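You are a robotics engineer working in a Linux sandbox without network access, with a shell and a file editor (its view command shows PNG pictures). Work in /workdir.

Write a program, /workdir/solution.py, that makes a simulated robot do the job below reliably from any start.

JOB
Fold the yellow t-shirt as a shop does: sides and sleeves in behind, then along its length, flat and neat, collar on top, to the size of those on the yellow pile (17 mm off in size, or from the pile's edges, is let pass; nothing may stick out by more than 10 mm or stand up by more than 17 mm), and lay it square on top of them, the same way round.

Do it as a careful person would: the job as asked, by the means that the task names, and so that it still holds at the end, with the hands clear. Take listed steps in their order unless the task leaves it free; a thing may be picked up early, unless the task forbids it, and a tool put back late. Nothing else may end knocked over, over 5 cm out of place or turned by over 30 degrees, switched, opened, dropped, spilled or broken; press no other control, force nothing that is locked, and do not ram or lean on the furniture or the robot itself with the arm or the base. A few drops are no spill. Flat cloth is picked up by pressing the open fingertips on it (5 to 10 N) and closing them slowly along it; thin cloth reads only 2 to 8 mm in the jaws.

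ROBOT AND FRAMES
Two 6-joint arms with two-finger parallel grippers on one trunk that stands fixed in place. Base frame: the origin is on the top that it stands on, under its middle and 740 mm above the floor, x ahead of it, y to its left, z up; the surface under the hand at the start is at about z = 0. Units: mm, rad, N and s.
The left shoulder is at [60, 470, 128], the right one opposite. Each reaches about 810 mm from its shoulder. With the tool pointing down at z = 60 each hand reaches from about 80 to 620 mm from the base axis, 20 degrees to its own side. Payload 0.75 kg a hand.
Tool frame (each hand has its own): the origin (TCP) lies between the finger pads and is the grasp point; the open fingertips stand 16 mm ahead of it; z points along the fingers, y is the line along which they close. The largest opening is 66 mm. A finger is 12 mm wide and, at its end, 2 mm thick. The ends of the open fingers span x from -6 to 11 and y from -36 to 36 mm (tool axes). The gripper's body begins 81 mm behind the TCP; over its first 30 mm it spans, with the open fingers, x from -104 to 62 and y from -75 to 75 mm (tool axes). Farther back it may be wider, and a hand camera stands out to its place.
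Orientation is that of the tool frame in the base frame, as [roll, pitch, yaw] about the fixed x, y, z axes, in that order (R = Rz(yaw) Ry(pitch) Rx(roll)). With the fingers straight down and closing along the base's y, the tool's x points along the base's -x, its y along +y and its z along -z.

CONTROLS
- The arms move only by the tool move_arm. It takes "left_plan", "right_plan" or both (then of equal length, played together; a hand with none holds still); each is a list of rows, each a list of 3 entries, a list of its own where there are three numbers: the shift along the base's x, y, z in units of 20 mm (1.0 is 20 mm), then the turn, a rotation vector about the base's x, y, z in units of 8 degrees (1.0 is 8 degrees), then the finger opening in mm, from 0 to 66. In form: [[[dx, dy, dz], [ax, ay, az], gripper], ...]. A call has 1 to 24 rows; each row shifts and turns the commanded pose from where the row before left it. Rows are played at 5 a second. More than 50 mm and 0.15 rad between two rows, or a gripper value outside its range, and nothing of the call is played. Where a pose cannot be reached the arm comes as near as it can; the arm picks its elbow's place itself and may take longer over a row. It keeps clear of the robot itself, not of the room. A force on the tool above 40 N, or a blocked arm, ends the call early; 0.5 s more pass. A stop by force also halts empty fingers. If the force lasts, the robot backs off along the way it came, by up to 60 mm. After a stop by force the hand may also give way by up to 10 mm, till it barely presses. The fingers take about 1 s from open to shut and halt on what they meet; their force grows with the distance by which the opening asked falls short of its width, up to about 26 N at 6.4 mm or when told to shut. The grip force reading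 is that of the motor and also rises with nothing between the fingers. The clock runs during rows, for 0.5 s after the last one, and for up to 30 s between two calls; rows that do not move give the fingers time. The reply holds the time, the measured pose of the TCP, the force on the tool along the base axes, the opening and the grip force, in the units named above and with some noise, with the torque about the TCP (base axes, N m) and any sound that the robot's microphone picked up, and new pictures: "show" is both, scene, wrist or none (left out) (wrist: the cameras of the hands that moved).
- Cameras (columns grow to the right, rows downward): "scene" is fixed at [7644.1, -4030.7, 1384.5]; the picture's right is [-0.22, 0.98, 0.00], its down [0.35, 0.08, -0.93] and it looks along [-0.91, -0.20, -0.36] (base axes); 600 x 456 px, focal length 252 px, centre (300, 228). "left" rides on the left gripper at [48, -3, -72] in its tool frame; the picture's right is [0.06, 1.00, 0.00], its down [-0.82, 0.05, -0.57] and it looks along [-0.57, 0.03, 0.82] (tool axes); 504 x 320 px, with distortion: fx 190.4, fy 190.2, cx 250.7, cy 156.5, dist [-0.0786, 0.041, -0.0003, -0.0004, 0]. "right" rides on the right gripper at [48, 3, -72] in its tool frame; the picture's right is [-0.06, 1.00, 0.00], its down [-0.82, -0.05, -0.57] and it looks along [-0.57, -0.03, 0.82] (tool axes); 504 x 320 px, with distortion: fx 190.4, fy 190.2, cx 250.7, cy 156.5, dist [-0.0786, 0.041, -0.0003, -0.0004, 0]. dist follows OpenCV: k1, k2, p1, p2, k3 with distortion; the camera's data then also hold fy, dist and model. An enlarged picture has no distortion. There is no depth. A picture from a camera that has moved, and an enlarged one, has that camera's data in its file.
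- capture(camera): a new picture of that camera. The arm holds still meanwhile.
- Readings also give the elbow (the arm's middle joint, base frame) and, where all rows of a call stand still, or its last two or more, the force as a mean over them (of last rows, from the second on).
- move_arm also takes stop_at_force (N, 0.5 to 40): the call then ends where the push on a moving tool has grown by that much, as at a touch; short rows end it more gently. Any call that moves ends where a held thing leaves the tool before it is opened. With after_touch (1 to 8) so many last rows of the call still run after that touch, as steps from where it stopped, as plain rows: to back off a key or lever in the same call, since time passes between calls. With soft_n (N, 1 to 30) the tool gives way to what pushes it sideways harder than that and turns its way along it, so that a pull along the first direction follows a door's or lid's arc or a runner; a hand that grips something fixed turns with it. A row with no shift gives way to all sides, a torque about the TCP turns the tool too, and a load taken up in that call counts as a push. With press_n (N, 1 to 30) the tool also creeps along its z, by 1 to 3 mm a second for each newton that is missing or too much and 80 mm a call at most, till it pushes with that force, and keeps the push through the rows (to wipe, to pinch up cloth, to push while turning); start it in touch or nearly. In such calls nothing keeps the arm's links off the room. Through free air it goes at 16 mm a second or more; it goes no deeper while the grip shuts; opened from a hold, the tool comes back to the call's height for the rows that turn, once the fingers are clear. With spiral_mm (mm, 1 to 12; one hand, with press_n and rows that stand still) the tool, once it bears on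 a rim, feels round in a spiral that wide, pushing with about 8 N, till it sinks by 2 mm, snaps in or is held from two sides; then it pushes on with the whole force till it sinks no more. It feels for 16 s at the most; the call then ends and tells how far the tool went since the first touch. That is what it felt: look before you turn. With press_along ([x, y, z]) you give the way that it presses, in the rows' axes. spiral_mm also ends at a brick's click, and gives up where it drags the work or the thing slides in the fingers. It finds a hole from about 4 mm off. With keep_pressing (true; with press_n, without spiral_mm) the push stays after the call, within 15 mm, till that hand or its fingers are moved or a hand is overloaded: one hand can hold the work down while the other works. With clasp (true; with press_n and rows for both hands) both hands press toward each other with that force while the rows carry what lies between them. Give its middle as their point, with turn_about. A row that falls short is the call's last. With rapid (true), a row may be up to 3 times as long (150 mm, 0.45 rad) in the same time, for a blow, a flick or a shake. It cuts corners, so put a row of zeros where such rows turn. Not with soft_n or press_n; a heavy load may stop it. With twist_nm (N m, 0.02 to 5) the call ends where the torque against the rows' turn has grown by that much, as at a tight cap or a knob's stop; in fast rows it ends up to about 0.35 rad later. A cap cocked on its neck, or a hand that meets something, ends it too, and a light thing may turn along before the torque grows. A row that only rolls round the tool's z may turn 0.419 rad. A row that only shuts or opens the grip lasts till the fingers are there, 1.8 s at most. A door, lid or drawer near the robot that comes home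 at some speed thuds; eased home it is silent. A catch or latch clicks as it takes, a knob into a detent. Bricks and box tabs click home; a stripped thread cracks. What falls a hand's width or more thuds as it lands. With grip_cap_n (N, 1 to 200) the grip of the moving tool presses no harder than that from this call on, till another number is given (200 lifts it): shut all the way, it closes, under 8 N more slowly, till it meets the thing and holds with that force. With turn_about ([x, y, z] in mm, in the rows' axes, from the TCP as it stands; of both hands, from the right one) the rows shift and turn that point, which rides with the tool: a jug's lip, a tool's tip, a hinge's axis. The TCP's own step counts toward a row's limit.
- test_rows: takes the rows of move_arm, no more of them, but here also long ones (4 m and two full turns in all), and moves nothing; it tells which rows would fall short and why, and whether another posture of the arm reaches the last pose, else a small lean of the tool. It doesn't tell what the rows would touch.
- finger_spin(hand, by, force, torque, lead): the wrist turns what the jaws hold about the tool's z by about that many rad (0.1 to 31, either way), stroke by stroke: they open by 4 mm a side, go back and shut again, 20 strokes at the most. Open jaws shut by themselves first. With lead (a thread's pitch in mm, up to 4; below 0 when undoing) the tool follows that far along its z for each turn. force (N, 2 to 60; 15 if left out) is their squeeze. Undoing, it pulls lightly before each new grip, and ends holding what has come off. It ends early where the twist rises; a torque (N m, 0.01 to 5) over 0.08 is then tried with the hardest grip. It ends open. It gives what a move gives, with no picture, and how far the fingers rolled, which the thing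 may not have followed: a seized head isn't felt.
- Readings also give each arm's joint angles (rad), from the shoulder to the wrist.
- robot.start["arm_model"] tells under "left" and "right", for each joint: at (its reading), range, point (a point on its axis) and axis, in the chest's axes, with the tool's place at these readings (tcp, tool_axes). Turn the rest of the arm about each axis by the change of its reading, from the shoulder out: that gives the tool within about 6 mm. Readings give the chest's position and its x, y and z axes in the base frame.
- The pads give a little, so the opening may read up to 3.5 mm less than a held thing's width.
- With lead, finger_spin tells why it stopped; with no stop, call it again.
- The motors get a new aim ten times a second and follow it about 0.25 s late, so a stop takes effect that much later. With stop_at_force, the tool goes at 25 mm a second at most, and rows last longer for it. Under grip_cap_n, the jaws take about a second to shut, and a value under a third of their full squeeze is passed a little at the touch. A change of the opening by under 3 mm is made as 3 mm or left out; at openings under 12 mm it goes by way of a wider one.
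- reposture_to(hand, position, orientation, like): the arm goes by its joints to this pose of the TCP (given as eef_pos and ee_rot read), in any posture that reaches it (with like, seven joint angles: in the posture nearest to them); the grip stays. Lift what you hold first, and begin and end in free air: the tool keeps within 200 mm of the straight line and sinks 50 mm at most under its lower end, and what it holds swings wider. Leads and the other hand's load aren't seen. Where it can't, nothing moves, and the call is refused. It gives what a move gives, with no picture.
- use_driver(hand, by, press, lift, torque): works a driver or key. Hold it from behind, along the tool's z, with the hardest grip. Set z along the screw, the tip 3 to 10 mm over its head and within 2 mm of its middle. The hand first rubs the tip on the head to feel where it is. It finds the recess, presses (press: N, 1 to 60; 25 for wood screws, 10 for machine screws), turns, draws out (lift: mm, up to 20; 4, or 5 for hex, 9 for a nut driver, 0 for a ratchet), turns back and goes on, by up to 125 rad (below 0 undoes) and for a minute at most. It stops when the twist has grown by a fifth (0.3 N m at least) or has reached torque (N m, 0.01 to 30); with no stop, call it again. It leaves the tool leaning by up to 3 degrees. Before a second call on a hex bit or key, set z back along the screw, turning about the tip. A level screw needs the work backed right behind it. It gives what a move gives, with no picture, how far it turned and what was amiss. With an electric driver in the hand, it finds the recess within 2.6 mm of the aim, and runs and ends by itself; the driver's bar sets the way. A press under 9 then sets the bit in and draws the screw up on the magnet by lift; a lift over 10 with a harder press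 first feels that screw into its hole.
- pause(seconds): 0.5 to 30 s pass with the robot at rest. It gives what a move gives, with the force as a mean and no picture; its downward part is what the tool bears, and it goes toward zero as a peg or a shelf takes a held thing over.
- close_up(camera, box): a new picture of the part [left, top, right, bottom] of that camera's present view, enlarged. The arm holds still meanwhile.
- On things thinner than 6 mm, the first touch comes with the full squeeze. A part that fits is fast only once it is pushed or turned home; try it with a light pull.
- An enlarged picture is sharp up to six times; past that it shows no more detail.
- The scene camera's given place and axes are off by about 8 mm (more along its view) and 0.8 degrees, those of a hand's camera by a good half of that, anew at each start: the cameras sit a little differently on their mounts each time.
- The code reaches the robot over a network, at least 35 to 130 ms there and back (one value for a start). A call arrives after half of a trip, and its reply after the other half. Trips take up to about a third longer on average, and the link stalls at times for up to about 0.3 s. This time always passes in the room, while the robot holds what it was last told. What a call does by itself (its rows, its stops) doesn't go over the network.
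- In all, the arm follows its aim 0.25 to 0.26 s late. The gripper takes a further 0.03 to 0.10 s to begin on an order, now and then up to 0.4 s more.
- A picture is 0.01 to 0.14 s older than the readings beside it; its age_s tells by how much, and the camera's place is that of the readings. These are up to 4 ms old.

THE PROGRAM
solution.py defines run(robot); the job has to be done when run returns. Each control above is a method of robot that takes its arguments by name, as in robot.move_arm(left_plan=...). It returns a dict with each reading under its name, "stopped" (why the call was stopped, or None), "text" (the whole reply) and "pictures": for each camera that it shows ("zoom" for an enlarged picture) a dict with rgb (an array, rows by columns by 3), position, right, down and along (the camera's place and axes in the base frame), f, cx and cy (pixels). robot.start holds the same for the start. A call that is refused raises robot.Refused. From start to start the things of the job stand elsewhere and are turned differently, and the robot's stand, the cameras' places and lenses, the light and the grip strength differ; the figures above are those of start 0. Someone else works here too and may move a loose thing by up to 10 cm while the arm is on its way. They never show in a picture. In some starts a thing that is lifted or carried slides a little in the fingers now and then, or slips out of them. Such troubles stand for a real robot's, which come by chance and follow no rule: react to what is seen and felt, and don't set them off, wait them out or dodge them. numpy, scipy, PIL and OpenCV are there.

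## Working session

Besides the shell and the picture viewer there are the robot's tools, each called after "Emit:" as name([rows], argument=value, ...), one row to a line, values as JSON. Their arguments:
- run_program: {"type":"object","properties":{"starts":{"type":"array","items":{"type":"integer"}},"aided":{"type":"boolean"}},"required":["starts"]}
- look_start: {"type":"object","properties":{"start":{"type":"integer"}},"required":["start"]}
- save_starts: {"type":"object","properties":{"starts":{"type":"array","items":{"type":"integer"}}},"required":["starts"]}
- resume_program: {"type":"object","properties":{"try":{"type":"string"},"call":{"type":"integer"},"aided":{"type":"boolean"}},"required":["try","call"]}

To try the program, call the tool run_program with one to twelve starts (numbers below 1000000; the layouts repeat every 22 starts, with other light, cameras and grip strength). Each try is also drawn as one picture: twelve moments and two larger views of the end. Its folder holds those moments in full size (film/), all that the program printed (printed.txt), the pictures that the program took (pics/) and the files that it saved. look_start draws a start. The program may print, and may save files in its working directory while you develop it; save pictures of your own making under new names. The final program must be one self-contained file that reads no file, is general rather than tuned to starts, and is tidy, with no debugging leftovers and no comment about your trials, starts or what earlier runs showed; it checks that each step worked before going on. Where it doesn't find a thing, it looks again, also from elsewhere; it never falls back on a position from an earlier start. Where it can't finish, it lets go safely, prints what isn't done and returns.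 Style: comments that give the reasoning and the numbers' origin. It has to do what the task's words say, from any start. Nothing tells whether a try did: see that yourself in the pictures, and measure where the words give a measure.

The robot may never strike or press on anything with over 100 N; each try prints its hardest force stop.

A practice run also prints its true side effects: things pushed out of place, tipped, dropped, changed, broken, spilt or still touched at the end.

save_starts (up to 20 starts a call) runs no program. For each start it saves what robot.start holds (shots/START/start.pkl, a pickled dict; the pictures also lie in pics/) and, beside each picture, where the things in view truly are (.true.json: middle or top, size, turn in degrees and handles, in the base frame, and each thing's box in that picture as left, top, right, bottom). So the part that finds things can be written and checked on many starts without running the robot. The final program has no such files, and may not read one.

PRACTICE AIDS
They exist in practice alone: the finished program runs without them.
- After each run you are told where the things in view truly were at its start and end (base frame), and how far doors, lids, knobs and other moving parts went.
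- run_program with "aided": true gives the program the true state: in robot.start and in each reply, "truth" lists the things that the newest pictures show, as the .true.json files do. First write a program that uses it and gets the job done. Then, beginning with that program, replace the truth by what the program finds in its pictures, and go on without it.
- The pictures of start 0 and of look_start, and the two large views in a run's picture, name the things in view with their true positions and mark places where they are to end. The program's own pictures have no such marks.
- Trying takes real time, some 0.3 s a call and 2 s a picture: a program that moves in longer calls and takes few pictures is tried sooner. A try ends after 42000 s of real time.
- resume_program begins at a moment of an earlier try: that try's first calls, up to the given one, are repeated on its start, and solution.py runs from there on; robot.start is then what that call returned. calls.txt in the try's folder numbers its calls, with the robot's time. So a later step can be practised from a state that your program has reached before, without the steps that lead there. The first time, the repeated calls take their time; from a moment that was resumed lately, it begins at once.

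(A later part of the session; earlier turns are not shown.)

```bash
cd /workdir/dev; cat p0_dev.py p1_core.py
```

```text
import pickle, time
_LOG = []; _T0 = time.time(); _OUT = []
def NOTE(*a):
    import numpy as np
    with np.printoptions(suppress=True, linewidth=200, precision=2):
        _OUT.append(" ".join(str(x) for x in a))
def TRACE(arms, control, arguments, reply):
    import numpy as np
    r = arms.reading
    _LOG.append((control, {k: v for k, v in arguments.items()}, {k: v for k, v in reply.items() if k != "pictures"}))
    if control in ("capture", "close_up"): return
    s = f"#{len(_LOG)} t={r['time_s']} wall={time.time()-_T0:.0f} " + ",".join(k for k in arguments if "plan" not in k)
    for h in ("left", "right"):
        if h + "_plan" in arguments:
            s += f" |{h[0]} n={len(arguments[h+'_plan'])} {arms.tip(h).round(1)} e={(arms.read_pose(h)[0]-forward(h,arms.goal[h])[0]).round(0)} w={r[h+'_width']} Fz={r[h+'_wrist_force'][2]}"
    if reply.get("stopped"): s += " STOPPED " + str(reply["stopped"])[:70]
    s += "".join(" SHORT " + str(v) for k, v in reply.items() if "out of reach" in k)
    NOTE(s)
_KEEP = {}
def KEEP(name, x): _KEEP[name] = x
def SHOW(name, rgb):
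    import cv2, numpy as np
    cv2.imwrite(f"v_{name}.jpg", np.ascontiguousarray(np.clip(rgb, 0, 255).astype(np.uint8)[..., ::-1]), [1, 93])
def PACK(x):
    if isinstance(x, (list, tuple)): return [PACK(y) for y in x]
    if isinstance(x, dict): return {k: PACK(v) for k, v in x.items()}
    if type(x).__name__ == "View": return {"__view__": {**x.__dict__, "unhidden": None}}
    return x
def DUMP():
    open("log.txt", "w").write("\n".join(_OUT) + "\n")
    pickle.dump((_LOG, PACK(_KEEP)), open("log.pkl", "wb"))
def TRUTH(arms, name="yellow t-shirt"):
    for c, a, r in _LOG[::-1]:
        t = [x for x in r.get("truth") or [] if x["name"] == name]
        if t: return max(t, key=lambda x: x["centre"][2])
def CHECK(arms, paths):
    import numpy as np
    n = len(next(iter(paths.values())))
    J = [{h: paths[h][i] if h in paths else arms.joints(h) for h in HANDS} for i in range(n)]
    g = min(arm_gap(j) for j in J); p = min(pole_gap(h, j[h]) for j in J for h in paths); t = max(arms.intrusion(h, j[h]) for j in J for h in paths)
    m = min(min((j[h] - Q_MIN).min(), (Q_MAX - j[h]).min()) for j in J for h in paths)
    if g < 15 or p < 8 or t > 5 or m < -.03: NOTE(f"TIGHT arms {g:.0f} pole {p:.0f} intrusion {t:.0f} joints {m:.2f}")
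def PEEK(arms, hands, what):
    _KEEP.setdefault("peek", []).extend([what, len(_LOG), arms.view(h, (126, 90, 378, 250))] for h in hands)
import itertools
import math

import cv2
import numpy as np
from scipy import ndimage, optimize
from scipy.spatial.transform import Rotation

# ---------------------------------------------------------------------------
# Kinematics.  Lengths and joint ranges are those of robot.start["arm_model"]:
# an upper arm of 300 mm with a 60 mm crank, a forearm of 300 mm and 200 mm
# from the spherical wrist to the TCP.
# ---------------------------------------------------------------------------
HANDS = ("left", "right")
SHOULDER = {"left": np.array([60., 470., 128.]), "right": np.array([60., -470., 128.])}
UPPER, CRANK, FORE, HAND = 300., 60., 300., 200.
# The joint ranges less a margin; the elbow is also kept from stretching out
# and the wrist from its straight, singular place.
Q_MIN = np.array([-2.98, -1.75, 0.50, -2.9, 0.22, -2.95])
Q_MAX = np.array([2.98, 1.16, 3.00, 2.9, 2.12, 2.95])
WRIST_REACH = 590.   # from the shoulder, with the elbow still bent by 25 degrees
TIP = 16.        # the fingertips stand this far ahead of the TCP
OPEN = 66.
# The outline of the gripper's body where it begins, in the tool's axes.
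SHELL = np.array([(x, y, -81.) for x in (-104, -20, 62) for y in (-75, 0, 75)])
DRAWN_IN = np.array([-0.55, 1.45, 0., 2.0, 0.])    # all joints but the waist: hand near, high and pointing down
UP = np.array([0., 0., 1.])
rad = math.radians


class Trouble(Exception):
    """A step could not be done; the message tells which."""


def rot_y(a):
    c, s = math.cos(a), math.sin(a)
    return np.array([[c, 0, s], [0, 1, 0], [-s, 0, c]])


def rot_z(a):
    c, s = math.cos(a), math.sin(a)
    return np.array([[c, -s, 0], [s, c, 0], [0, 0, 1]])


def rot(vector):
    return cv2.Rodrigues(np.asarray(vector, float))[0]


def rot_vector(matrix):
    return Rotation.from_matrix(matrix).as_rotvec()


def unit(v):
    v = np.asarray(v, float)
    return v / (np.linalg.norm(v) + 1e-12)


def wrap(a):
    return (a + math.pi) % (2 * math.pi) - math.pi


def heading(v):
    return math.atan2(v[1], v[0])


def towards(a):
    return np.array([math.cos(a), math.sin(a)])


def at(xy, z):
    return np.array([xy[0], xy[1], z], float)


def bearing(hand, p):
    """The direction from a hand's shoulder to a point."""
    return heading(np.asarray(p)[:2] - SHOULDER[hand][:2])


def tool(yaw, lean=(0., 0.)):
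    """Fingers down and closing across `yaw`; then their tips are swung the way of `lean`, by its length."""
    return rot([lean[1], -lean[0], 0.]) @ rot_z(yaw) @ np.diag([-1., 1., -1.])


def make_spot(xy, z, yaw, lean=(0., 0.)):
    """A spot is a place for the fingertips together with the tool's yaw and lean."""
    return np.array([xy[0], xy[1], z, yaw, lean[0], lean[1]], float)


def shifted(spot, xy=(0., 0.), z=0.):
    return spot + [xy[0], xy[1], z, 0, 0, 0]


def forward(hand, q):
    """TCP, tool axes, elbow and wrist at the six joint angles q."""
    r = rot_z(q[0]) @ rot_y(q[1])
    elbow = SHOULDER[hand] + r @ [CRANK, 0, UPPER]
    r = r @ rot_y(q[2])
    wrist = elbow + FORE * r[:, 2]
    r = r @ rot_z(q[3]) @ rot_y(q[4]) @ rot_z(q[5])
    return wrist + HAND * r[:, 2], r, elbow, wrist


def inverse(hand, p, r):
    """The elbow-up joint angles for a pose; out of reach, the elbow comes out straight."""
    w = np.asarray(p, float) - HAND * r[:, 2] - SHOULDER[hand]
    upper, crank = math.hypot(UPPER, CRANK), math.atan2(CRANK, UPPER)
    c = min(1., max(-1., (w @ w - upper ** 2 - FORE ** 2) / (2 * upper * FORE)))
    bend = math.acos(c)
    q0 = heading(w)
    q1 = math.atan2(math.hypot(w[0], w[1]), w[2]) - math.atan2(FORE * math.sin(bend), upper + FORE * c) - crank
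    m = (rot_z(q0) @ rot_y(q1 + bend + crank)).T @ r
    return np.array([q0, q1, bend + crank, math.atan2(m[1, 2], m[0, 2]),
                     math.acos(min(1., max(-1., m[2, 2]))), math.atan2(m[2, 1], -m[2, 0])])


def reachable(hand, p, r):
    q = inverse(hand, p, r)
    return bool(np.all(q > Q_MIN) and np.all(q < Q_MAX))


def posture(hand, spot):
    """Joint angles for a spot.  Where the reach asks for it, the fingers lean farther from the shoulder."""
    tip, lean, away = spot[:3], spot[4:], towards(bearing(hand, spot))
    for _ in range(25):
        r = tool(spot[3], lean)
        q = inverse(hand, tip - TIP * r[:, 2], r)
        stretch = np.linalg.norm(tip - (HAND + TIP) * r[:, 2] - SHOULDER[hand])
        lack = max((stretch - WRIST_REACH) / (HAND + TIP), q[4] - Q_MAX[4] + 0.01)
        if lack < 0.002 or lean @ away > rad(100):
            break
        lean = lean + 1.2 * lack * away
    return q


def angle_between(r0, r1):
    return math.acos(max(-1., min(1., (np.trace(r1 @ r0.T) - 1) / 2)))


def lag(q):
    """How far each joint trails its command, and how far it sags under it.

    Measured on slow moves: the friction band is some tenths of a degree, and at the shoulder
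    both it and the sag grow with the arm's overhang.
    """
    upper, fore = math.sin(q[1] + math.atan2(CRANK, UPPER)), math.sin(q[1] + q[2])
    load = upper + 0.6 * fore + 0.13 * math.sin(q[1] + q[2] + q[4])
    return (np.radians([0.2, 0.45 + 0.5 * abs(load), 0.52, 0.2, 0.27, 0.2]),
            np.radians([0, 1.1 * load - 0.64, 0.33, 0, 0, 0]))


def give(hand, q):
    """How far the fingertips stay behind a downward command for each newton (mm), from the joints' stiffness."""
    p, _, elbow, wrist = forward(hand, q)
    return sum(np.sum((p[:2] - joint[:2]) ** 2) / stiffness
               for joint, stiffness in ((SHOULDER[hand], 450e3), (elbow, 450e3), (wrist, 100e3)))


def body(hand, q):
    """The arm as balls (x, y, z, radius): links of about 40 mm, and the gripper's wide body."""
    p, r, elbow, wrist = forward(hand, q)
    balls = [(*(elbow + (wrist - elbow) * t), 42) for t in (0, .25, .5, .75, 1)]
    return np.array(balls + [(*(p + r @ c), size) for c, size in (
        ((0, 0, -150), 55), ((0, 40, -100), 45), ((0, -40, -100), 45), ((-70, 0, -105), 42),
        ((45, 0, -85), 28), ((0, 0, -50), 38), ((0, 0, -5), 25))])


def pole_gap(hand, q):
    """Room between the arm and the robot's pole, which stands on the origin and is 45 mm in radius."""
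    balls = body(hand, q)
    return (np.hypot(balls[:, 0], balls[:, 1]) - balls[:, 3]).min() - 45


def arm_gap(joints):
    """Room between the two arms."""
    a, b = (body(hand, joints[hand]) for hand in HANDS)
    return (np.linalg.norm(a[:, None, :3] - b[:, :3], axis=2) - a[:, 3:] - b[:, 3]).min()


def other(hand):
    return HANDS[hand == "left"]


# ---------------------------------------------------------------------------
# The two arms.  Poses given to and got from this class are true ones: the
# joint offsets found by calibrate() are taken into account both ways.
# ---------------------------------------------------------------------------
class Arms:
    def __init__(self, robot):
        self.robot = robot
        self.reading = robot.start
        self.offset = {h: np.zeros(6) for h in HANDS}     # true minus read joint angles
        self.mount = {h: np.zeros(6) for h in HANDS}      # the camera's turn and shift on its mount
        self.aim = {h: self.read_pose(h) for h in HANDS}  # the commanded pose, as it is read
        self.goal = {h: self.read_joints(h) for h in HANDS}   # where the joints are meant to be, as read
        self.way = {h: np.zeros(6) for h in HANDS}        # the side of its friction band that each joint is on
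        self.grip = {h: OPEN for h in HANDS}
        self.skyline = lambda points: np.zeros(len(points))   # heights to keep above, once the table is known
        self.spot = {}                                    # the last spot that each hand was sent to

    def read_pose(self, hand):
        return (np.array(self.reading[hand + "_eef_pos"], float),
                Rotation.from_euler("xyz", self.reading[hand + "_ee_rot"]).as_matrix())

    def read_joints(self, hand):
        """Joint angles from the tool's pose, which is read finer than they are."""
        q = inverse(hand, *self.read_pose(hand))
        if q[2] < Q_MIN[2] - 0.1:     # near the stretch the pose tells little about the elbow
            q = np.delete(self.reading[hand + "_joint angles"], 2)
            q = q * ([-1, 1, 1, -1, 1, -1] if hand == "left" else 1)
        return q

    def joints(self, hand):
        return self.goal[hand] + self.offset[hand]

    def tip(self, hand):
        """Where the fingertips are measured to be."""
        p, r = forward(hand, self.read_joints(hand) + self.offset[hand])[:2]
        return p + TIP * r[:, 2]

    def width(self, hand):
        return self.reading[hand + "_width"]

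    def call(self, control, **arguments):
        reply = getattr(self.robot, control)(**arguments)
        if "left_eef_pos" in reply:
            self.reading = reply
        TRACE(self, control, arguments, reply)  # DEV
        return reply

    def rows(self, hand, path, openings):
        """The rows for true joint angles, each led by the friction that the joints will meet."""
        here, rows = self.read_joints(hand), []
        for q, opening in zip(path, openings):
            q = self.goal[hand] = q - self.offset[hand]
            moving = np.abs(q - here) > rad(0.12)
            self.way[hand] = np.where(moving, np.sign(q - here), self.way[hand])
            here = np.where(moving, q, here)
            band, sag = lag(q)
            (p0, r0), (p, r) = self.aim[hand], forward(hand, q + self.way[hand] * band - sag)[:2]
            if opening > 0 and opening != self.grip[hand] and np.linalg.norm(p - p0) < 1.2:
                # A row that only moves the fingers would wait for them, for seconds if they are hindered.
                p = p0 + [0, 0, 1.2 if p0[2] < p[2] else -1.2]
            rows.append([((p - p0) / 20).round(5).tolist(), (rot_vector(r @ r0.T) / rad(8)).round(5).tolist(),
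                         float(opening)])
            self.aim[hand], self.grip[hand] = (p, r), float(opening)
        return rows

    def play(self, paths, grips=None, learn=0., **options):
        """Runs lists of true joint angles, one a row.  Returns False if the arms were stopped short.

        What is left of the error afterwards is put down, by the share `learn`, to the command being
        elsewhere than thought; so `learn` must be 0 where the hand is meant to press on something.
        """
        count = max(len(p) for p in paths.values())
        openings = {h: np.atleast_1d((grips or {}).get(h, self.grip[h])) for h in paths}
        for first in range(0, count, 24):
            steps = range(first, min(first + 24, count))
            plans = {h: self.rows(h, [p[min(i, len(p) - 1)] for i in steps],
                                  [openings[h][min(i, len(openings[h]) - 1)] for i in steps])
                     for h, p in paths.items()}
            rapid = any(np.linalg.norm(row[0]) > 2.48 or np.linalg.norm(row[1]) > 1.06   # a plain row's limits
                        for plan in plans.values() for row in plan)
            reply = self.call("move_arm", **{h + "_plan": plans[h] for h in plans}, **options,
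                              **({"rapid": True} if rapid else {}))
            if reply["stopped"] or any("out of reach" in key for key in reply):
                for hand in paths:
                    self.aim[hand], self.goal[hand] = self.read_pose(hand), self.read_joints(hand)
                return False
        for hand in paths:
            (p, r), (p1, r1) = forward(hand, self.goal[hand])[:2], self.read_pose(hand)
            self.aim[hand] = (self.aim[hand][0] + learn * np.clip(p1 - p, -15, 15),
                              rot(learn * rot_vector(r1 @ r.T)) @ self.aim[hand][1])
        return True

    def clear(self, goals, starts=None):
        """Whether a swing to these joint angles keeps off the pole, the other arm and what lies on the table."""
        starts = starts or {h: self.joints(h) for h in HANDS}
        ends = {**starts, **goals}
        # The way may be as tight as its ends are, but no tighter.
        floor = {h: min(forward(h, starts[h])[0][2], forward(h, ends[h])[0][2], 190) - 12 for h in goals}
        pole = {h: min(pole_gap(h, starts[h]), pole_gap(h, ends[h]), 30) - 4 for h in goals}
        apart = max(min(arm_gap(starts), arm_gap(ends), 70) - 4, 10)
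        for t in np.linspace(0, 1, 16)[1:]:
            joints = {h: starts[h] + t * (ends[h] - starts[h]) for h in HANDS}
            if arm_gap(joints) < apart or any(pole_gap(h, joints[h]) < pole[h] or self.intrusion(h, joints[h]) > 25
                                              or forward(h, joints[h])[0][2] < floor[h] for h in goals):
< truncated lines 331-355 >
...= {h: self.joints(h) for h in HANDS}
        drawn = {h: np.r_[here[h][0], DRAWN_IN] for h in HANDS}
        turned = {h: np.r_[goals.get(h, here[h])[0], DRAWN_IN] for h in HANDS}
        routes = ([[goals]] + [[{h: goals[h]}, goals] for h in goals] + [[{h: drawn[h]}, goals] for h in HANDS]
                  + [[drawn, goals], [drawn, turned, goals]])
        for route in routes:
            stands = list(itertools.accumulate(route, lambda a, b: {**a, **b}, initial=here))
            if all(self.clear(leg, stand) for leg, stand in zip(route, stands)):
                break
        else:
            NOTE("NO CLEAR ROUTE", goals)  # DEV
        for leg in route[:-1]:
            self.swing(leg)
        return self.swing(goals, **options)

    def view(self, hand, box=None):
        if box is None:
            return View(self, hand, self.call("capture", camera=hand)["pictures"][hand])
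        return View(self, hand, self.call("close_up", camera=hand, box=[int(b) for b in box])["pictures"]["zoom"])


class Move:
    """Straight ways for the fingertips of one or both hands, strung together and then played at once."""

    def __init__(self, arms, hands):
        self.arms = arms
        self.paths, self.grips = {h: [] for h in hands}, {h: [] for h in hands}

    def to(self, spots=None, step=36., grip=None, rows=1):
        """Adds rows of at most `step` mm, over which the opening changes evenly to `grip`."""
        starts, ends = {h: self.arms.spot[h] for h in self.paths}, {}
        for hand, start in starts.items():
            end = ends[hand] = np.array((spots or {}).get(hand, start))
            end[3] = start[3] + wrap(end[3] - start[3])
            turn = angle_between(*(forward(hand, posture(hand, s))[1] for s in (start, end)))
            rows = max(rows, math.ceil(np.linalg.norm(end[:3] - start[:3]) / step), math.ceil(turn / step * 300))
        for hand, start in starts.items():
            opening = (self.grips[hand] or [self.arms.grip[hand]])[-1]
            self.paths[hand] += [posture(hand, s) for s in np.linspace(start, ends[hand], rows + 1)[1:]]
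            self.grips[hand] += list(np.linspace(opening, opening if grip is None else grip, rows + 1)[1:])
            self.arms.spot[hand] = ends[hand]
        return self

    def play(self, **options):
        arms = self.arms
        CHECK(arms, self.paths)  # DEV
        if arms.play(self.paths, self.grips, **options):
            return True
        for hand in self.paths:
            # Stopped on the way: go on from where the hand is.
            r = forward(hand, arms.joints(hand))[1]
            lean = unit(r[:2, 2]) * math.acos(max(-1., min(1., -r[2, 2])))
            tip = arms.tip(hand)
            arms.spot[hand] = make_spot(tip, tip[2], heading((tool(0, lean).T @ r)[:2, 0] * [1, -1]), lean)
        return False


class View:
    """A hand camera's picture, with the joint angles that it was taken at."""

    def __init__(self, arms, hand, picture):
        self.hand, self.rgb = hand, np.asarray(picture["rgb"])
        self.offset, self.mount = arms.offset[hand], arms.mount[hand]    # shared: calibrate() fills them in
        self.joints = arms.read_joints(hand)
        self.fellow = arms.joints(other(hand))
        self.gain, self.unhidden = np.ones(3, np.float32), None
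        self.k = np.array([[picture["f"], 0, picture["cx"] - .5],
                           [0, picture.get("fy", picture["f"]), picture["cy"] - .5], [0, 0, 1]])
        self.dist = np.array(picture.get("dist", np.zeros(5)), float)
        p, r = arms.read_pose(hand)
        axes = Rotation.from_matrix(np.array([picture[a] for a in ("right", "down", "along")]).T).as_matrix()
        self.seat = r.T @ (np.array(picture["position"]) - p), r.T @ axes

    def camera(self, errors=None):
        """The camera's true place and axes."""
        offset, mount = (self.offset, self.mount) if errors is None else (errors[:6], errors[6:])
        p, r = forward(self.hand, self.joints + offset)[:2]
        return p + r @ (self.seat[0] + 1000 * mount[3:]), r @ rot(mount[:3]) @ self.seat[1]

    def rays(self, pixels):
        """Unit rays in the camera's axes."""
        n = cv2.undistortPointsIter(np.asarray(pixels, float).reshape(-1, 1, 2), self.k, self.dist,
                                    None, None, (3, 20, 1e-6))[:, 0]
        n = np.c_[n, np.ones(len(n))]
        return n / np.linalg.norm(n, axis=1, keepdims=True)

    def project(self, points):
        """Pixels of points in the base frame; those behind the camera land outside the picture."""
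        c, r = self.camera()
        v = (np.asarray(points, np.float32) - c.astype(np.float32)) @ r.astype(np.float32)
        n = v[..., :2] / np.maximum(v[..., 2:], 1e-3)
        r2 = np.minimum((n * n).sum(-1, keepdims=True), 9)
        n = n * (1 + self.dist[0] * r2 + self.dist[1] * r2 * r2)
        return np.clip(n * np.diag(self.k)[:2] + self.k[:2, 2], -99, 999).astype(np.float32)

    def free(self):
        """The pixels that the hand's own open fingers don't hide."""
        columns, rows = np.meshgrid(np.arange(0, self.rgb.shape[1], 4) + 1.5, np.arange(0, self.rgb.shape[0], 4) + 1.5)
        d = self.rays(np.c_[columns.ravel(), rows.ravel()]) @ (rot(self.mount[:3]) @ self.seat[1]).T
        eye = self.seat[0] + 1000 * self.mount[3:]
        # Each finger is a wedge: where a ray crosses the planes |y| = const of the finger,
        # it must pass ahead of the tip or beside the finger's flank, which widens backwards.
        hidden = np.zeros(len(d), bool)
        for y in (28, 33, 38, 46, 56, 68):
            t = (np.sign(d[:, 1]) * y - eye[1]) / np.where(np.abs(d[:, 1]) < 1e-6, 1e-6, d[:, 1])
            x, z = eye[0] + t * d[:, 0], eye[2] + t * d[:, 2]
            back = TIP - z
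            hidden |= (back > max(-8, 2.2 * (y - 42))) & (x < 14 + 0.16 * back)
        hidden = cv2.resize(hidden.reshape(rows.shape).astype(np.uint8), None, fx=4, fy=4, interpolation=cv2.INTER_NEAREST)
        return hidden[:self.rgb.shape[0], :self.rgb.shape[1]] == 0

    def blot(self, mask, points):
        """Clears the part of a mask that a convex body covers."""
        c, r = self.camera()
        v = (points - c) @ r
        ahead = v[:, 2] > 0.35 * np.linalg.norm(v, axis=1)
        if ahead.sum() > 2:
            v = v[ahead, :2] / v[ahead, 2:]
            r2 = (v * v).sum(1, keepdims=True)
            pixels = v * (1 + self.dist[0] * r2 + self.dist[1] * r2 * r2) * np.diag(self.k)[:2] + self.k[:2, 2]
            cv2.fillConvexPoly(mask, cv2.convexHull(pixels.round().astype(np.int32)), 0)

    def usable(self, bodies=()):
        """A weight for each pixel: 0 where the robot or one of the convex bodies is in the way, 1 well clear."""
        if self.unhidden is None:
            self.unhidden = self.free().astype(np.uint8)
            ball = np.array([unit(d) for d in itertools.product((-1, 0, 1), repeat=3)])
            balls = [*body(other(self.hand), self.fellow), *((0, 0, z, 45) for z in range(20, 500, 40))]
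            for *centre, radius in balls:
                self.blot(self.unhidden, centre + ball * (radius + 12))
        mask = self.unhidden.copy()
        for points in bodies:
            self.blot(mask, points)
        mask = cv2.copyMakeBorder(mask, 1, 1, 1, 1, cv2.BORDER_CONSTANT)
        return np.minimum(cv2.distanceTransform(mask, cv2.DIST_L2, 3)[1:-1, 1:-1] / 12, 1)


# ---------------------------------------------------------------------------
# Calibration.  The readings come from the motors, and each joint truly stands
# up to a few degrees from its reading.  These offsets and the cameras' seats
# are found by a bundle adjustment over pictures of the room.
# ---------------------------------------------------------------------------
def find_tracks(views):
    """Lists of (view, unit ray) for room features that several views show."""
    sift = cv2.SIFT_create(nfeatures=1500, contrastThreshold=0.01)
    rays, codes = [], []
    for view in views:
        grey = cv2.resize(cv2.cvtColor(view.rgb, cv2.COLOR_RGB2GRAY), None, fx=2, fy=2, interpolation=cv2.INTER_CUBIC)
        points, code = sift.detectAndCompute(grey, cv2.resize(view.free().astype(np.uint8), None, fx=2, fy=2))
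        if len(points) < 2:
            points, code = [cv2.KeyPoint(0, 0, 1)] * 2, np.ones((2, 128), np.float32)
        # Back to the small picture's pixels; SIFT's own doubling adds a quarter of a large one.
        rays.append(view.rays(np.array([p.pt for p in points]) / 2 - 0.375))
        codes.append(np.sqrt(code / (code.sum(1, keepdims=True) + 1e-6)))
    cameras = [view.camera() for view in views]
    parent = {}

    def root(key):
        while parent.setdefault(key, key) != key:
            key = parent[key]
        return key

    for i, (ci, ri) in enumerate(cameras):
        for j, (cj, rj) in enumerate(cameras[:i]):
            # The uncalibrated poses are good to some 8 degrees, which already rules out most pairings.
            gap = np.abs((rays[i] @ ri.T) @ np.cross(unit(ci - cj), rays[j] @ rj.T).T)
            cost = np.where(gap < 0.15, 2 - 2 * codes[i] @ codes[j].T, 2)
            best = cost.argmin(1)
            two = np.partition(cost, 1, axis=1)
            a = np.flatnonzero((two[:, 0] < 0.6 * two[:, 1]) & (two[:, 0] < 0.3))
            if len(a) < 12:
                continue
            b = best[a]
            _, good = cv2.findEssentialMat(rays[i][a, :2] / rays[i][a, 2:], rays[j][b, :2] / rays[j][b, 2:],
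                                           np.eye(3), cv2.RANSAC, 0.99, 0.004)
            if good is not None and good.sum() >= 10:
                for x, y in zip(a[good[:, 0] > 0], b[good[:, 0] > 0]):
                    parent[root((i, x))] = root((j, y))
    groups = {}
    for key in list(parent):
        groups.setdefault(root(key), []).append(key)
    return [[(i, rays[i][x]) for i, x in group] for group in groups.values()
            if len({i for i, _ in group}) == len(group) >= 3]


def calibrate(arms, views):
    """Sets the arms' offsets.  Returns how many sightings agree with them, for each hand."""
    tracks = find_tracks(views)
    if len(tracks) < 30:
        return dict.fromkeys(HANDS, 0)
    seen_by = np.array([i for t in tracks for i, _ in t])
    seen = np.array([ray for t in tracks for _, ray in t])
    point = np.repeat(np.arange(len(tracks)), [len(t) for t in tracks])
    side = np.array([HANDS.index(v.hand) for v in views])[seen_by]
    # A point is a direction from its first view and an inverse distance, so far walls do no harm.
    first = [views[t[0][0]].camera() for t in tracks]
    anchor = np.array([c for c, _ in first])
    ahead = np.array([r @ t[0][1] for (_, r), t in zip(first, tracks)])
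    across = np.cross(ahead, [.3, .2, .9])
    across /= np.linalg.norm(across, axis=1, keepdims=True)
    third = np.cross(ahead, across)

    def place(errors):
        cameras = [v.camera(errors[HANDS.index(v.hand)]) for v in views]
        return np.array([c for c, _ in cameras])[seen_by], np.array([r for _, r in cameras])[seen_by]

    def misses(cameras, points):
        d = (ahead + points[:, :1] * across + points[:, 1:2] * third)[point]
        d = np.einsum("nji,nj->ni", cameras[1], d + points[point, 2:] * (anchor[point] - cameras[0]) / 1000)
        return (d / np.linalg.norm(d, axis=1, keepdims=True) - seen) * views[0].k[0, 0]

    # Expected sizes (rad, m): joints near the hand are off the most; the mount by 0.5 degrees and 4 mm.
    spread = np.r_[np.radians([1.2, .4, .4, 2.5, 2.5, 2.5]), [rad(.4)] * 3, [.004] * 3]
    prior = np.tile((0.5 / spread) ** 2, 2)
    errors, points = np.zeros((2, 12)), np.tile([0, 0, .7], (len(tracks), 1))
    for sweep in range(26):
        cameras = place(errors)
        miss = misses(cameras, points)
        size = np.linalg.norm(miss, axis=1)
        weight = 1 / (1 + (size / max(.4, 20 * .75 ** sweep)) ** 2)
        by_arm = np.zeros((len(miss), 3, 24))
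        for k, e in enumerate(np.eye(12) * 1e-6):
            by_arm[np.arange(len(miss)), :, 12 * side + k] = (misses(place(errors + e), points) - miss) / 1e-6
        by_point = np.stack([(misses(cameras, points + e) - miss) / 1e-6 for e in np.eye(3) * 1e-6], 2)
        weighed = (by_point * weight[:, None, None]).transpose(0, 2, 1)
        starts = np.flatnonzero(np.diff(point, prepend=-1))
        own = np.linalg.inv(np.add.reduceat(weighed @ by_point, starts) + .3 * np.eye(3))
        mixed = np.add.reduceat(weighed @ by_arm, starts)
        pull = np.add.reduceat(weighed @ miss[:, :, None], starts)
        flat = by_arm.reshape(-1, 24)
        flat_weighed = flat * np.repeat(weight, 3)[:, None]
        normal = flat_weighed.T @ flat - mixed.reshape(-1, 24).T @ (own @ mixed).reshape(-1, 24) + np.diag(prior)
        slope = flat_weighed.T @ miss.ravel() - mixed.reshape(-1, 24).T @ (own @ pull).ravel() + prior * errors.ravel()
        change = -np.linalg.solve(normal, slope) * (sweep > 1)
        errors += change.reshape(2, 12)
        points -= (own @ (pull + mixed @ change[:, None]))[:, :, 0]
        points[:, 2] = np.clip(points[:, 2], .02, 15)
    for k, hand in enumerate(HANDS):
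        arms.offset[hand][:], arms.mount[hand][:] = errors[k, :6], errors[k, 6:]
    NOTE("cal", np.degrees(errors[:, :9]).round(2), (errors[:, 9:] * 1000).round(1), "sd", np.degrees(.3 * np.sqrt(np.diag(np.linalg.inv(normal)))).reshape(2, 12)[:, :6].round(2), "n", len(size), np.median(size))  # DEV
    return {hand: int(((size < 1) & (side == k)).sum()) for k, hand in enumerate(HANDS)}


# The survey, for the left hand (the right one's is its mirror image): TCP, heading and lean of the
# fingers, and the turn about them, in degrees.  In the first five the hand is near the middle, so both
# cameras get to see the same things from the same place, which ties the two waists together.
SURVEY = [((330, 60, 330), 0, 50, 0), ((340, 10, 300), -25, 35, 20), ((360, 40, 260), 25, 35, -15),
          ((320, 60, 250), 0, 15, 0), ((400, 60, 360), 0, 70, 0), ((370, 200, 340), -10, 55, 35),
          ((360, 340, 330), -20, 62, -30), ((300, 380, 400), -50, 45, 0), ((230, 330, 260), -70, 48, -35),
          ((250, 320, 230), -45, 25, 45), ((340, 330, 230), -5, 45, 0), ((350, 190, 300), -30, 45, -25)]


def survey(arms):
    """Takes both hands through the survey, half a round apart, and calibrates from their pictures."""
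    views = []
    for k in range(len(SURVEY)):
        goals = {}
        for hand, sign, shift in (("left", 1, 6), ("right", -1, 11)):
            p, yaw, lean, spin = SURVEY[(k + shift) % len(SURVEY)]
            goals[hand] = inverse(hand, np.multiply(p, [1, sign, 1]),
                                  tool(sign * rad(yaw), rad(lean) * towards(sign * rad(yaw))) @ rot_z(sign * rad(spin)))
        arms.swing(goals, rest=2)
        views += [arms.view(hand) for hand in HANDS]
    KEEP("survey", views)  # DEV
    return calibrate(arms, views)
```

```bash
cd /workdir/dev; cat p2_see.py p3_shape.py
```

```text
# ---------------------------------------------------------------------------
# Seeing the table.  Hand pictures are laid onto a level plane, which gives a
# plan view in millimetres.
# ---------------------------------------------------------------------------
class Plan:
    """A grid over part of the table: rows run along x, columns along y."""

    def __init__(self, centre, half, cell):
        self.cell = cell
        self.origin = np.asarray(centre[:2], float) - half
        self.shape = tuple((2 * np.broadcast_to(half, 2) / cell).astype(int) + 1)
        self.xy = self.origin + cell * np.stack(np.mgrid[:self.shape[0], :self.shape[1]], -1)

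    def read(self, image, points):
        """An image's values at points given in millimetres."""
        index = (np.asarray(points)[..., :2] - self.origin) / self.cell
        return ndimage.map_coordinates(image, np.moveaxis(index, -1, 0), order=1, mode="nearest")

    def depth(self, mask):
        """The distance from a mask's edge in millimetres, positive inside."""
        inner, outer = (cv2.distanceTransform(m.astype(np.uint8), cv2.DIST_L2, 5) for m in (mask, ~mask))
        return np.where(mask, inner - .5, .5 - outer) * self.cell

    def opened(self, mask, radius):
        """The mask without its parts that are too narrow for a disc."""
        return self.depth(self.depth(mask) > radius) > -radius

    def closed(self, mask, radius):
        return ~self.opened(~mask, radius)

    def lay(self, view, z, hidden=()):
        """A view's colours on the plane at height z, and how well each cell is seen."""
        points = np.dstack([self.xy, np.broadcast_to(z, self.shape)])
        pixels = view.project(points)
        colour = cv2.remap(view.rgb, pixels, None, cv2.INTER_CUBIC).astype(np.float32) * view.gain
        ray = view.camera()[0] - points
        far = np.linalg.norm(ray, axis=2)
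        sharp = np.minimum(view.k[0, 0] / far * self.cell, 1)
        return colour, cv2.remap(view.usable(hidden), pixels, None, cv2.INTER_LINEAR) * (ray[..., 2] / far) ** 2 * sharp

    def mosaic(self, views, z, hidden=()):
        total, weight = np.zeros(self.shape + (3,)), np.zeros(self.shape)
        for view in views:
            colour, w = self.lay(view, z, hidden)
            w = w.astype(float) ** 8      # nearly a choice of the best view, but without seams
            total += colour * w[..., None]
            weight += w
        return (total / np.maximum(weight, 1e-30)[..., None]).astype(np.float32), weight > 1e-14


def balance(view):
    """The gains that make the grey table top read 200 in each colour."""
    spots = np.stack(np.mgrid[-300:501:12, -420:421:12, 0:1], -1).reshape(-1, 3)
    u, v = view.project(spots).round().astype(int).T
    inside = (u >= 0) & (u < view.rgb.shape[1]) & (v >= 0) & (v < view.rgb.shape[0])
    u, v = u[inside], v[inside]
    colours = view.rgb[v, u][view.free()[v, u]].astype(float)
    colours = colours[colours.min(1) > 0.68 * colours.max(1)]
    if len(colours) < 20:
        return np.full(3, 200 / np.percentile(view.rgb, 90), np.float32)
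    bright = colours.sum(1)
    return (200 / np.median(colours[bright > 0.8 * np.percentile(bright, 85)], axis=0)).astype(np.float32)


def tint(colour):
    """How far a colour lacks blue (0 for grey), and its hue from 0 for red to 1 for pure yellow."""
    r, g, b = np.moveaxis(colour, -1, 0)
    return 1 - 2 * b / np.maximum(r + g, 1), (g - b) / np.maximum(r - b, 1)


def yellow(colour):
    """Shirt cloth has a strength of 0.45 to 0.7 at a hue of 0.75; bare wood about 0.35 at a hue of 0.6."""
    strength, hue = tint(colour)
    return (strength > 0.31 + 2.2 * np.maximum(0.74 - hue, 0)) & (hue < 1.05) & (colour[..., 0] > 25)


def lettered(colour):
    """The dull violet of the print's lettering."""
    r, g, b = np.moveaxis(colour, -1, 0)
    return (b > 1.04 * g) & (r > 1.02 * g) & (b > 0.85 * r) & (g > 40) & (g < 175)


class Lookouts:
    """Safe poses from which the hand cameras look down on the table."""

    def __init__(self, arms):
        self.arms, self.poses = arms, {}
        for hand, sign in zip(HANDS, (1, -1)):
            found = []
            for height, out, swing, yaw, lean in itertools.product(
                    (330, 410, 490), range(120, 500, 60), range(-170, 30, 16), (-70, -35, 0, 35, 70), (-12, 0, 12, 24)):
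                eye = at(SHOULDER[hand][:2] + out * towards(sign * rad(swing)), height)
                r = tool(sign * rad(swing + yaw), rad(lean) * towards(sign * rad(swing + yaw)))
                p = eye - r @ [48, 0, -72]      # where the camera rides on the hand
                # Things as tall as 265 mm stand beyond 400 mm; the other hand keeps to its own side.
                if sign * p[1] > 60 and (abs(p[0]) < 380 or p[2] > 320) and reachable(hand, p, r):
                    q = inverse(hand, p, r)
                    if pole_gap(hand, q) > 40:
                        found.append((q, eye, r))
            self.poses[hand] = [np.array(x) for x in zip(*found)]

    def quality(self, hand, spots):
        """How well each pose shows each spot: best from straight above and near."""
        _, eye, r = self.poses[hand]
        ray = spots[None] - eye[:, None]
        v = ray @ r
        # Clear of the fingers and inside the picture: from 3 degrees short of the fingers' direction
        # to 24 beyond it, and 42 degrees to each side.
        beyond = np.degrees(np.arctan2(-v[..., 0], v[..., 2]))
        aside = np.degrees(np.arctan2(np.abs(v[..., 1]), np.hypot(v[..., 0], v[..., 2])))
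        far = np.linalg.norm(ray, axis=2)
        return (beyond > -3) * (beyond < 24) * (aside < 42) * (ray[..., 2] / far) ** 2 * np.minimum(450 / far, 1)

    def scan(self, spots, hands=HANDS, enough=0.6, rounds=4, zoom=2):
        """Pictures that together show all the spots, chosen one after another for what they add."""
        arms = self.arms
        spots = np.c_[np.asarray(spots)[:, :2], np.zeros(len(spots))]
        qualities = {h: np.minimum(self.quality(h, spots), enough) for h in hands}
        have, views = np.zeros(len(spots)), []
        for _ in range(rounds):
            goals = {}
            for hand in sorted(hands, key=lambda h: -np.maximum(qualities[h] - have, 0).mean(1).max()):
                joints = self.poses[hand][0]
                gain = np.maximum(qualities[hand] - have, 0).mean(1)
                worth = gain / (1 + 0.12 * np.abs(joints - arms.joints(hand)).max(1))
                for k in np.argsort(-worth)[:60]:
                    if gain[k] > 0.012 and arms.clear({**goals, hand: joints[k]}):
                        goals[hand] = joints[k]
                        have = np.maximum(have, qualities[hand][k])
                        break
            if not goals:
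                break
            arms.swing(goals, rest=1, grips=dict.fromkeys(goals, OPEN))
            for hand in goals:
                views += shoot(arms, hand, zoom)
        return views


def shoot(arms, hand, zoom=2):
    """A picture, and enlarged ones of those parts of its free half that show cloth."""
    view = arms.view(hand)
    view.gain = balance(view)
    views = [view]
    cloth = yellow(view.rgb * view.gain) & view.free()
    cloth[170:] = False
    cloth = cv2.morphologyEx(cloth.astype(np.uint8), cv2.MORPH_OPEN, np.ones((3, 3), np.uint8)) > 0
    height, width = np.array(cloth.shape) // max(zoom, 1)
    while zoom > 1 and cloth.sum() > 150 and len(views) < 7:
        rows, columns = np.nonzero(cloth)
        left = int(np.clip(columns.min() - 12, 0, cloth.shape[1] - width))
        top = int(np.clip(rows[columns < left + width].min() - 12, 0, cloth.shape[0] - height))
        views.append(arms.view(hand, (left, top, left + width, top + height)))
        views[-1].gain = view.gain
        cloth[top:top + height - 12, left:left + width - (12 if left + width < cloth.shape[1] else 0)] = False
    return views


# ---------------------------------------------------------------------------
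# The shirt's outline.  In the shirt's own frame u runs from the collar's two
# tips towards the hem and v across, from the middle line.
# ---------------------------------------------------------------------------
LENGTH, WIDTH = 430., 300.      # of the spread shirt's body, measured in plan views
# Half of the yoke's outline as (u, v): the back of the neck, the collar's tip and the sloping shoulder.
HALF_YOKE = np.array([(12.5, 0), (12.3, 8), (11.6, 16), (10.3, 24), (8.3, 32), (5.6, 40), (2.8, 47), (1.5, 52),
                      (5, 57), (9, 63), (13, 71), (17, 79), (21, 87), (26, 97), (31, 108)])
YOKE = np.vstack([HALF_YOKE, HALF_YOKE[1:] * [1, -1]])


class Frame:
    """A place and a heading on the table."""

    def __init__(self, origin, angle):
        self.origin, self.angle = np.asarray(origin, float), float(angle)
        self.axes = np.array([towards(angle), towards(angle + math.pi / 2)])

    def world(self, uv):
        return self.origin + np.asarray(uv, float) @ self.axes

    def local(self, xy):
        return (np.asarray(xy)[..., :2] - self.origin) @ self.axes.T


class Shape:
    """A patch of cloth in a plan view."""

    def __init__(self, plan, colour, mask):
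        self.plan, self.colour, self.mask = plan, colour, mask
        self.depth = cv2.GaussianBlur(plan.depth(mask), (0, 0), 0.8)
        self.points = plan.xy[mask]
        self.area = len(self.points) * plan.cell ** 2
        outline = max(cv2.findContours(mask.astype(np.uint8), cv2.RETR_EXTERNAL, cv2.CHAIN_APPROX_NONE)[0], key=len)
        self.outline = plan.origin + plan.cell * outline[:, 0, ::-1]
        self.centre = self.points.mean(0)

    def inside(self, points):
        return self.plan.read(self.depth, points)

    def inward(self, point, radius=30):
        """The direction in which the cloth lies, seen from a point of its edge."""
        return unit(self.points[np.linalg.norm(self.points - point, axis=1) < radius].mean(0) - point)

    def printed(self):
        """The points that show the print's blue lettering."""
        return self.plan.xy[self.mask & lettered(self.colour)]

    def fit_yoke(self, span=115, body=150):
        """The frame that puts the yoke's outline on this one, and the mean miss in millimetres.

        The yoke is compared out to `span` on each side, and cloth has to follow it as far as `body`.
        """
        yoke = YOKE[np.abs(YOKE[:, 1]) < span]
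        chest = np.mgrid[45:body + 1:35, -60:61:40].reshape(2, -1).T

        def misses(pose):
            frame = Frame(pose[:2], pose[2] / 100)
            return np.r_[self.inside(frame.world(yoke)), np.minimum(self.inside(frame.world(chest)), 0) / 2]

        def cost(pose):
            return np.minimum(np.abs(misses(pose)), 8).sum() / len(yoke)

        # Any point of the outline may be the back of the neck; the chord across it gives the heading.
        points = self.outline[::2]
        reach = int(22 / self.plan.cell)
        chords = np.roll(points, reach, 0) - np.roll(points, -reach, 0)
        angles = np.arctan2(chords[:, 0], -chords[:, 1])
        ahead = np.c_[np.cos(angles), np.sin(angles)]
        flip = self.inside(points + 25 * ahead) < self.inside(points - 25 * ahead)
        angles, ahead[flip] = angles + math.pi * flip, -ahead[flip]
        starts = sorted(np.c_[points - HALF_YOKE[0, 0] * ahead, 100 * angles], key=cost)[:6]
        best = min((optimize.least_squares(misses, s, loss="cauchy", f_scale=1.5, diff_step=None, max_nfev=15,
                                           jac=lambda p: np.array([misses(p + e) - misses(p - e)
                                                                   for e in np.eye(3) / 2]).T).x
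                    for s in starts), key=cost)
        return Frame(best[:2], wrap(best[2] / 100)), cost(best)


def cloth_patches(plan, views, z, hidden=()):
    """The patches of shirt cloth in a plan view at height z, the largest first."""
    colour, seen = plan.mosaic(views, z, hidden)
    colour = cv2.GaussianBlur(colour, (0, 0), 0.6)
    mask = plan.opened(yellow(colour) & seen, 3)
    # The print is not yellow: add its strokes, and fill what is enclosed.
    lettering = (plan.depth(mask) > -9) & seen & lettered(colour)
    mask = ndimage.binary_fill_holes(plan.closed(mask | lettering, 3))
    labels, count = ndimage.label(mask)
    sizes = np.bincount(labels.ravel(), minlength=count + 1)[1:] * plan.cell ** 2
    return [Shape(plan, colour, labels == k + 1) for k in np.argsort(-sizes) if sizes[k] > 8000]
```

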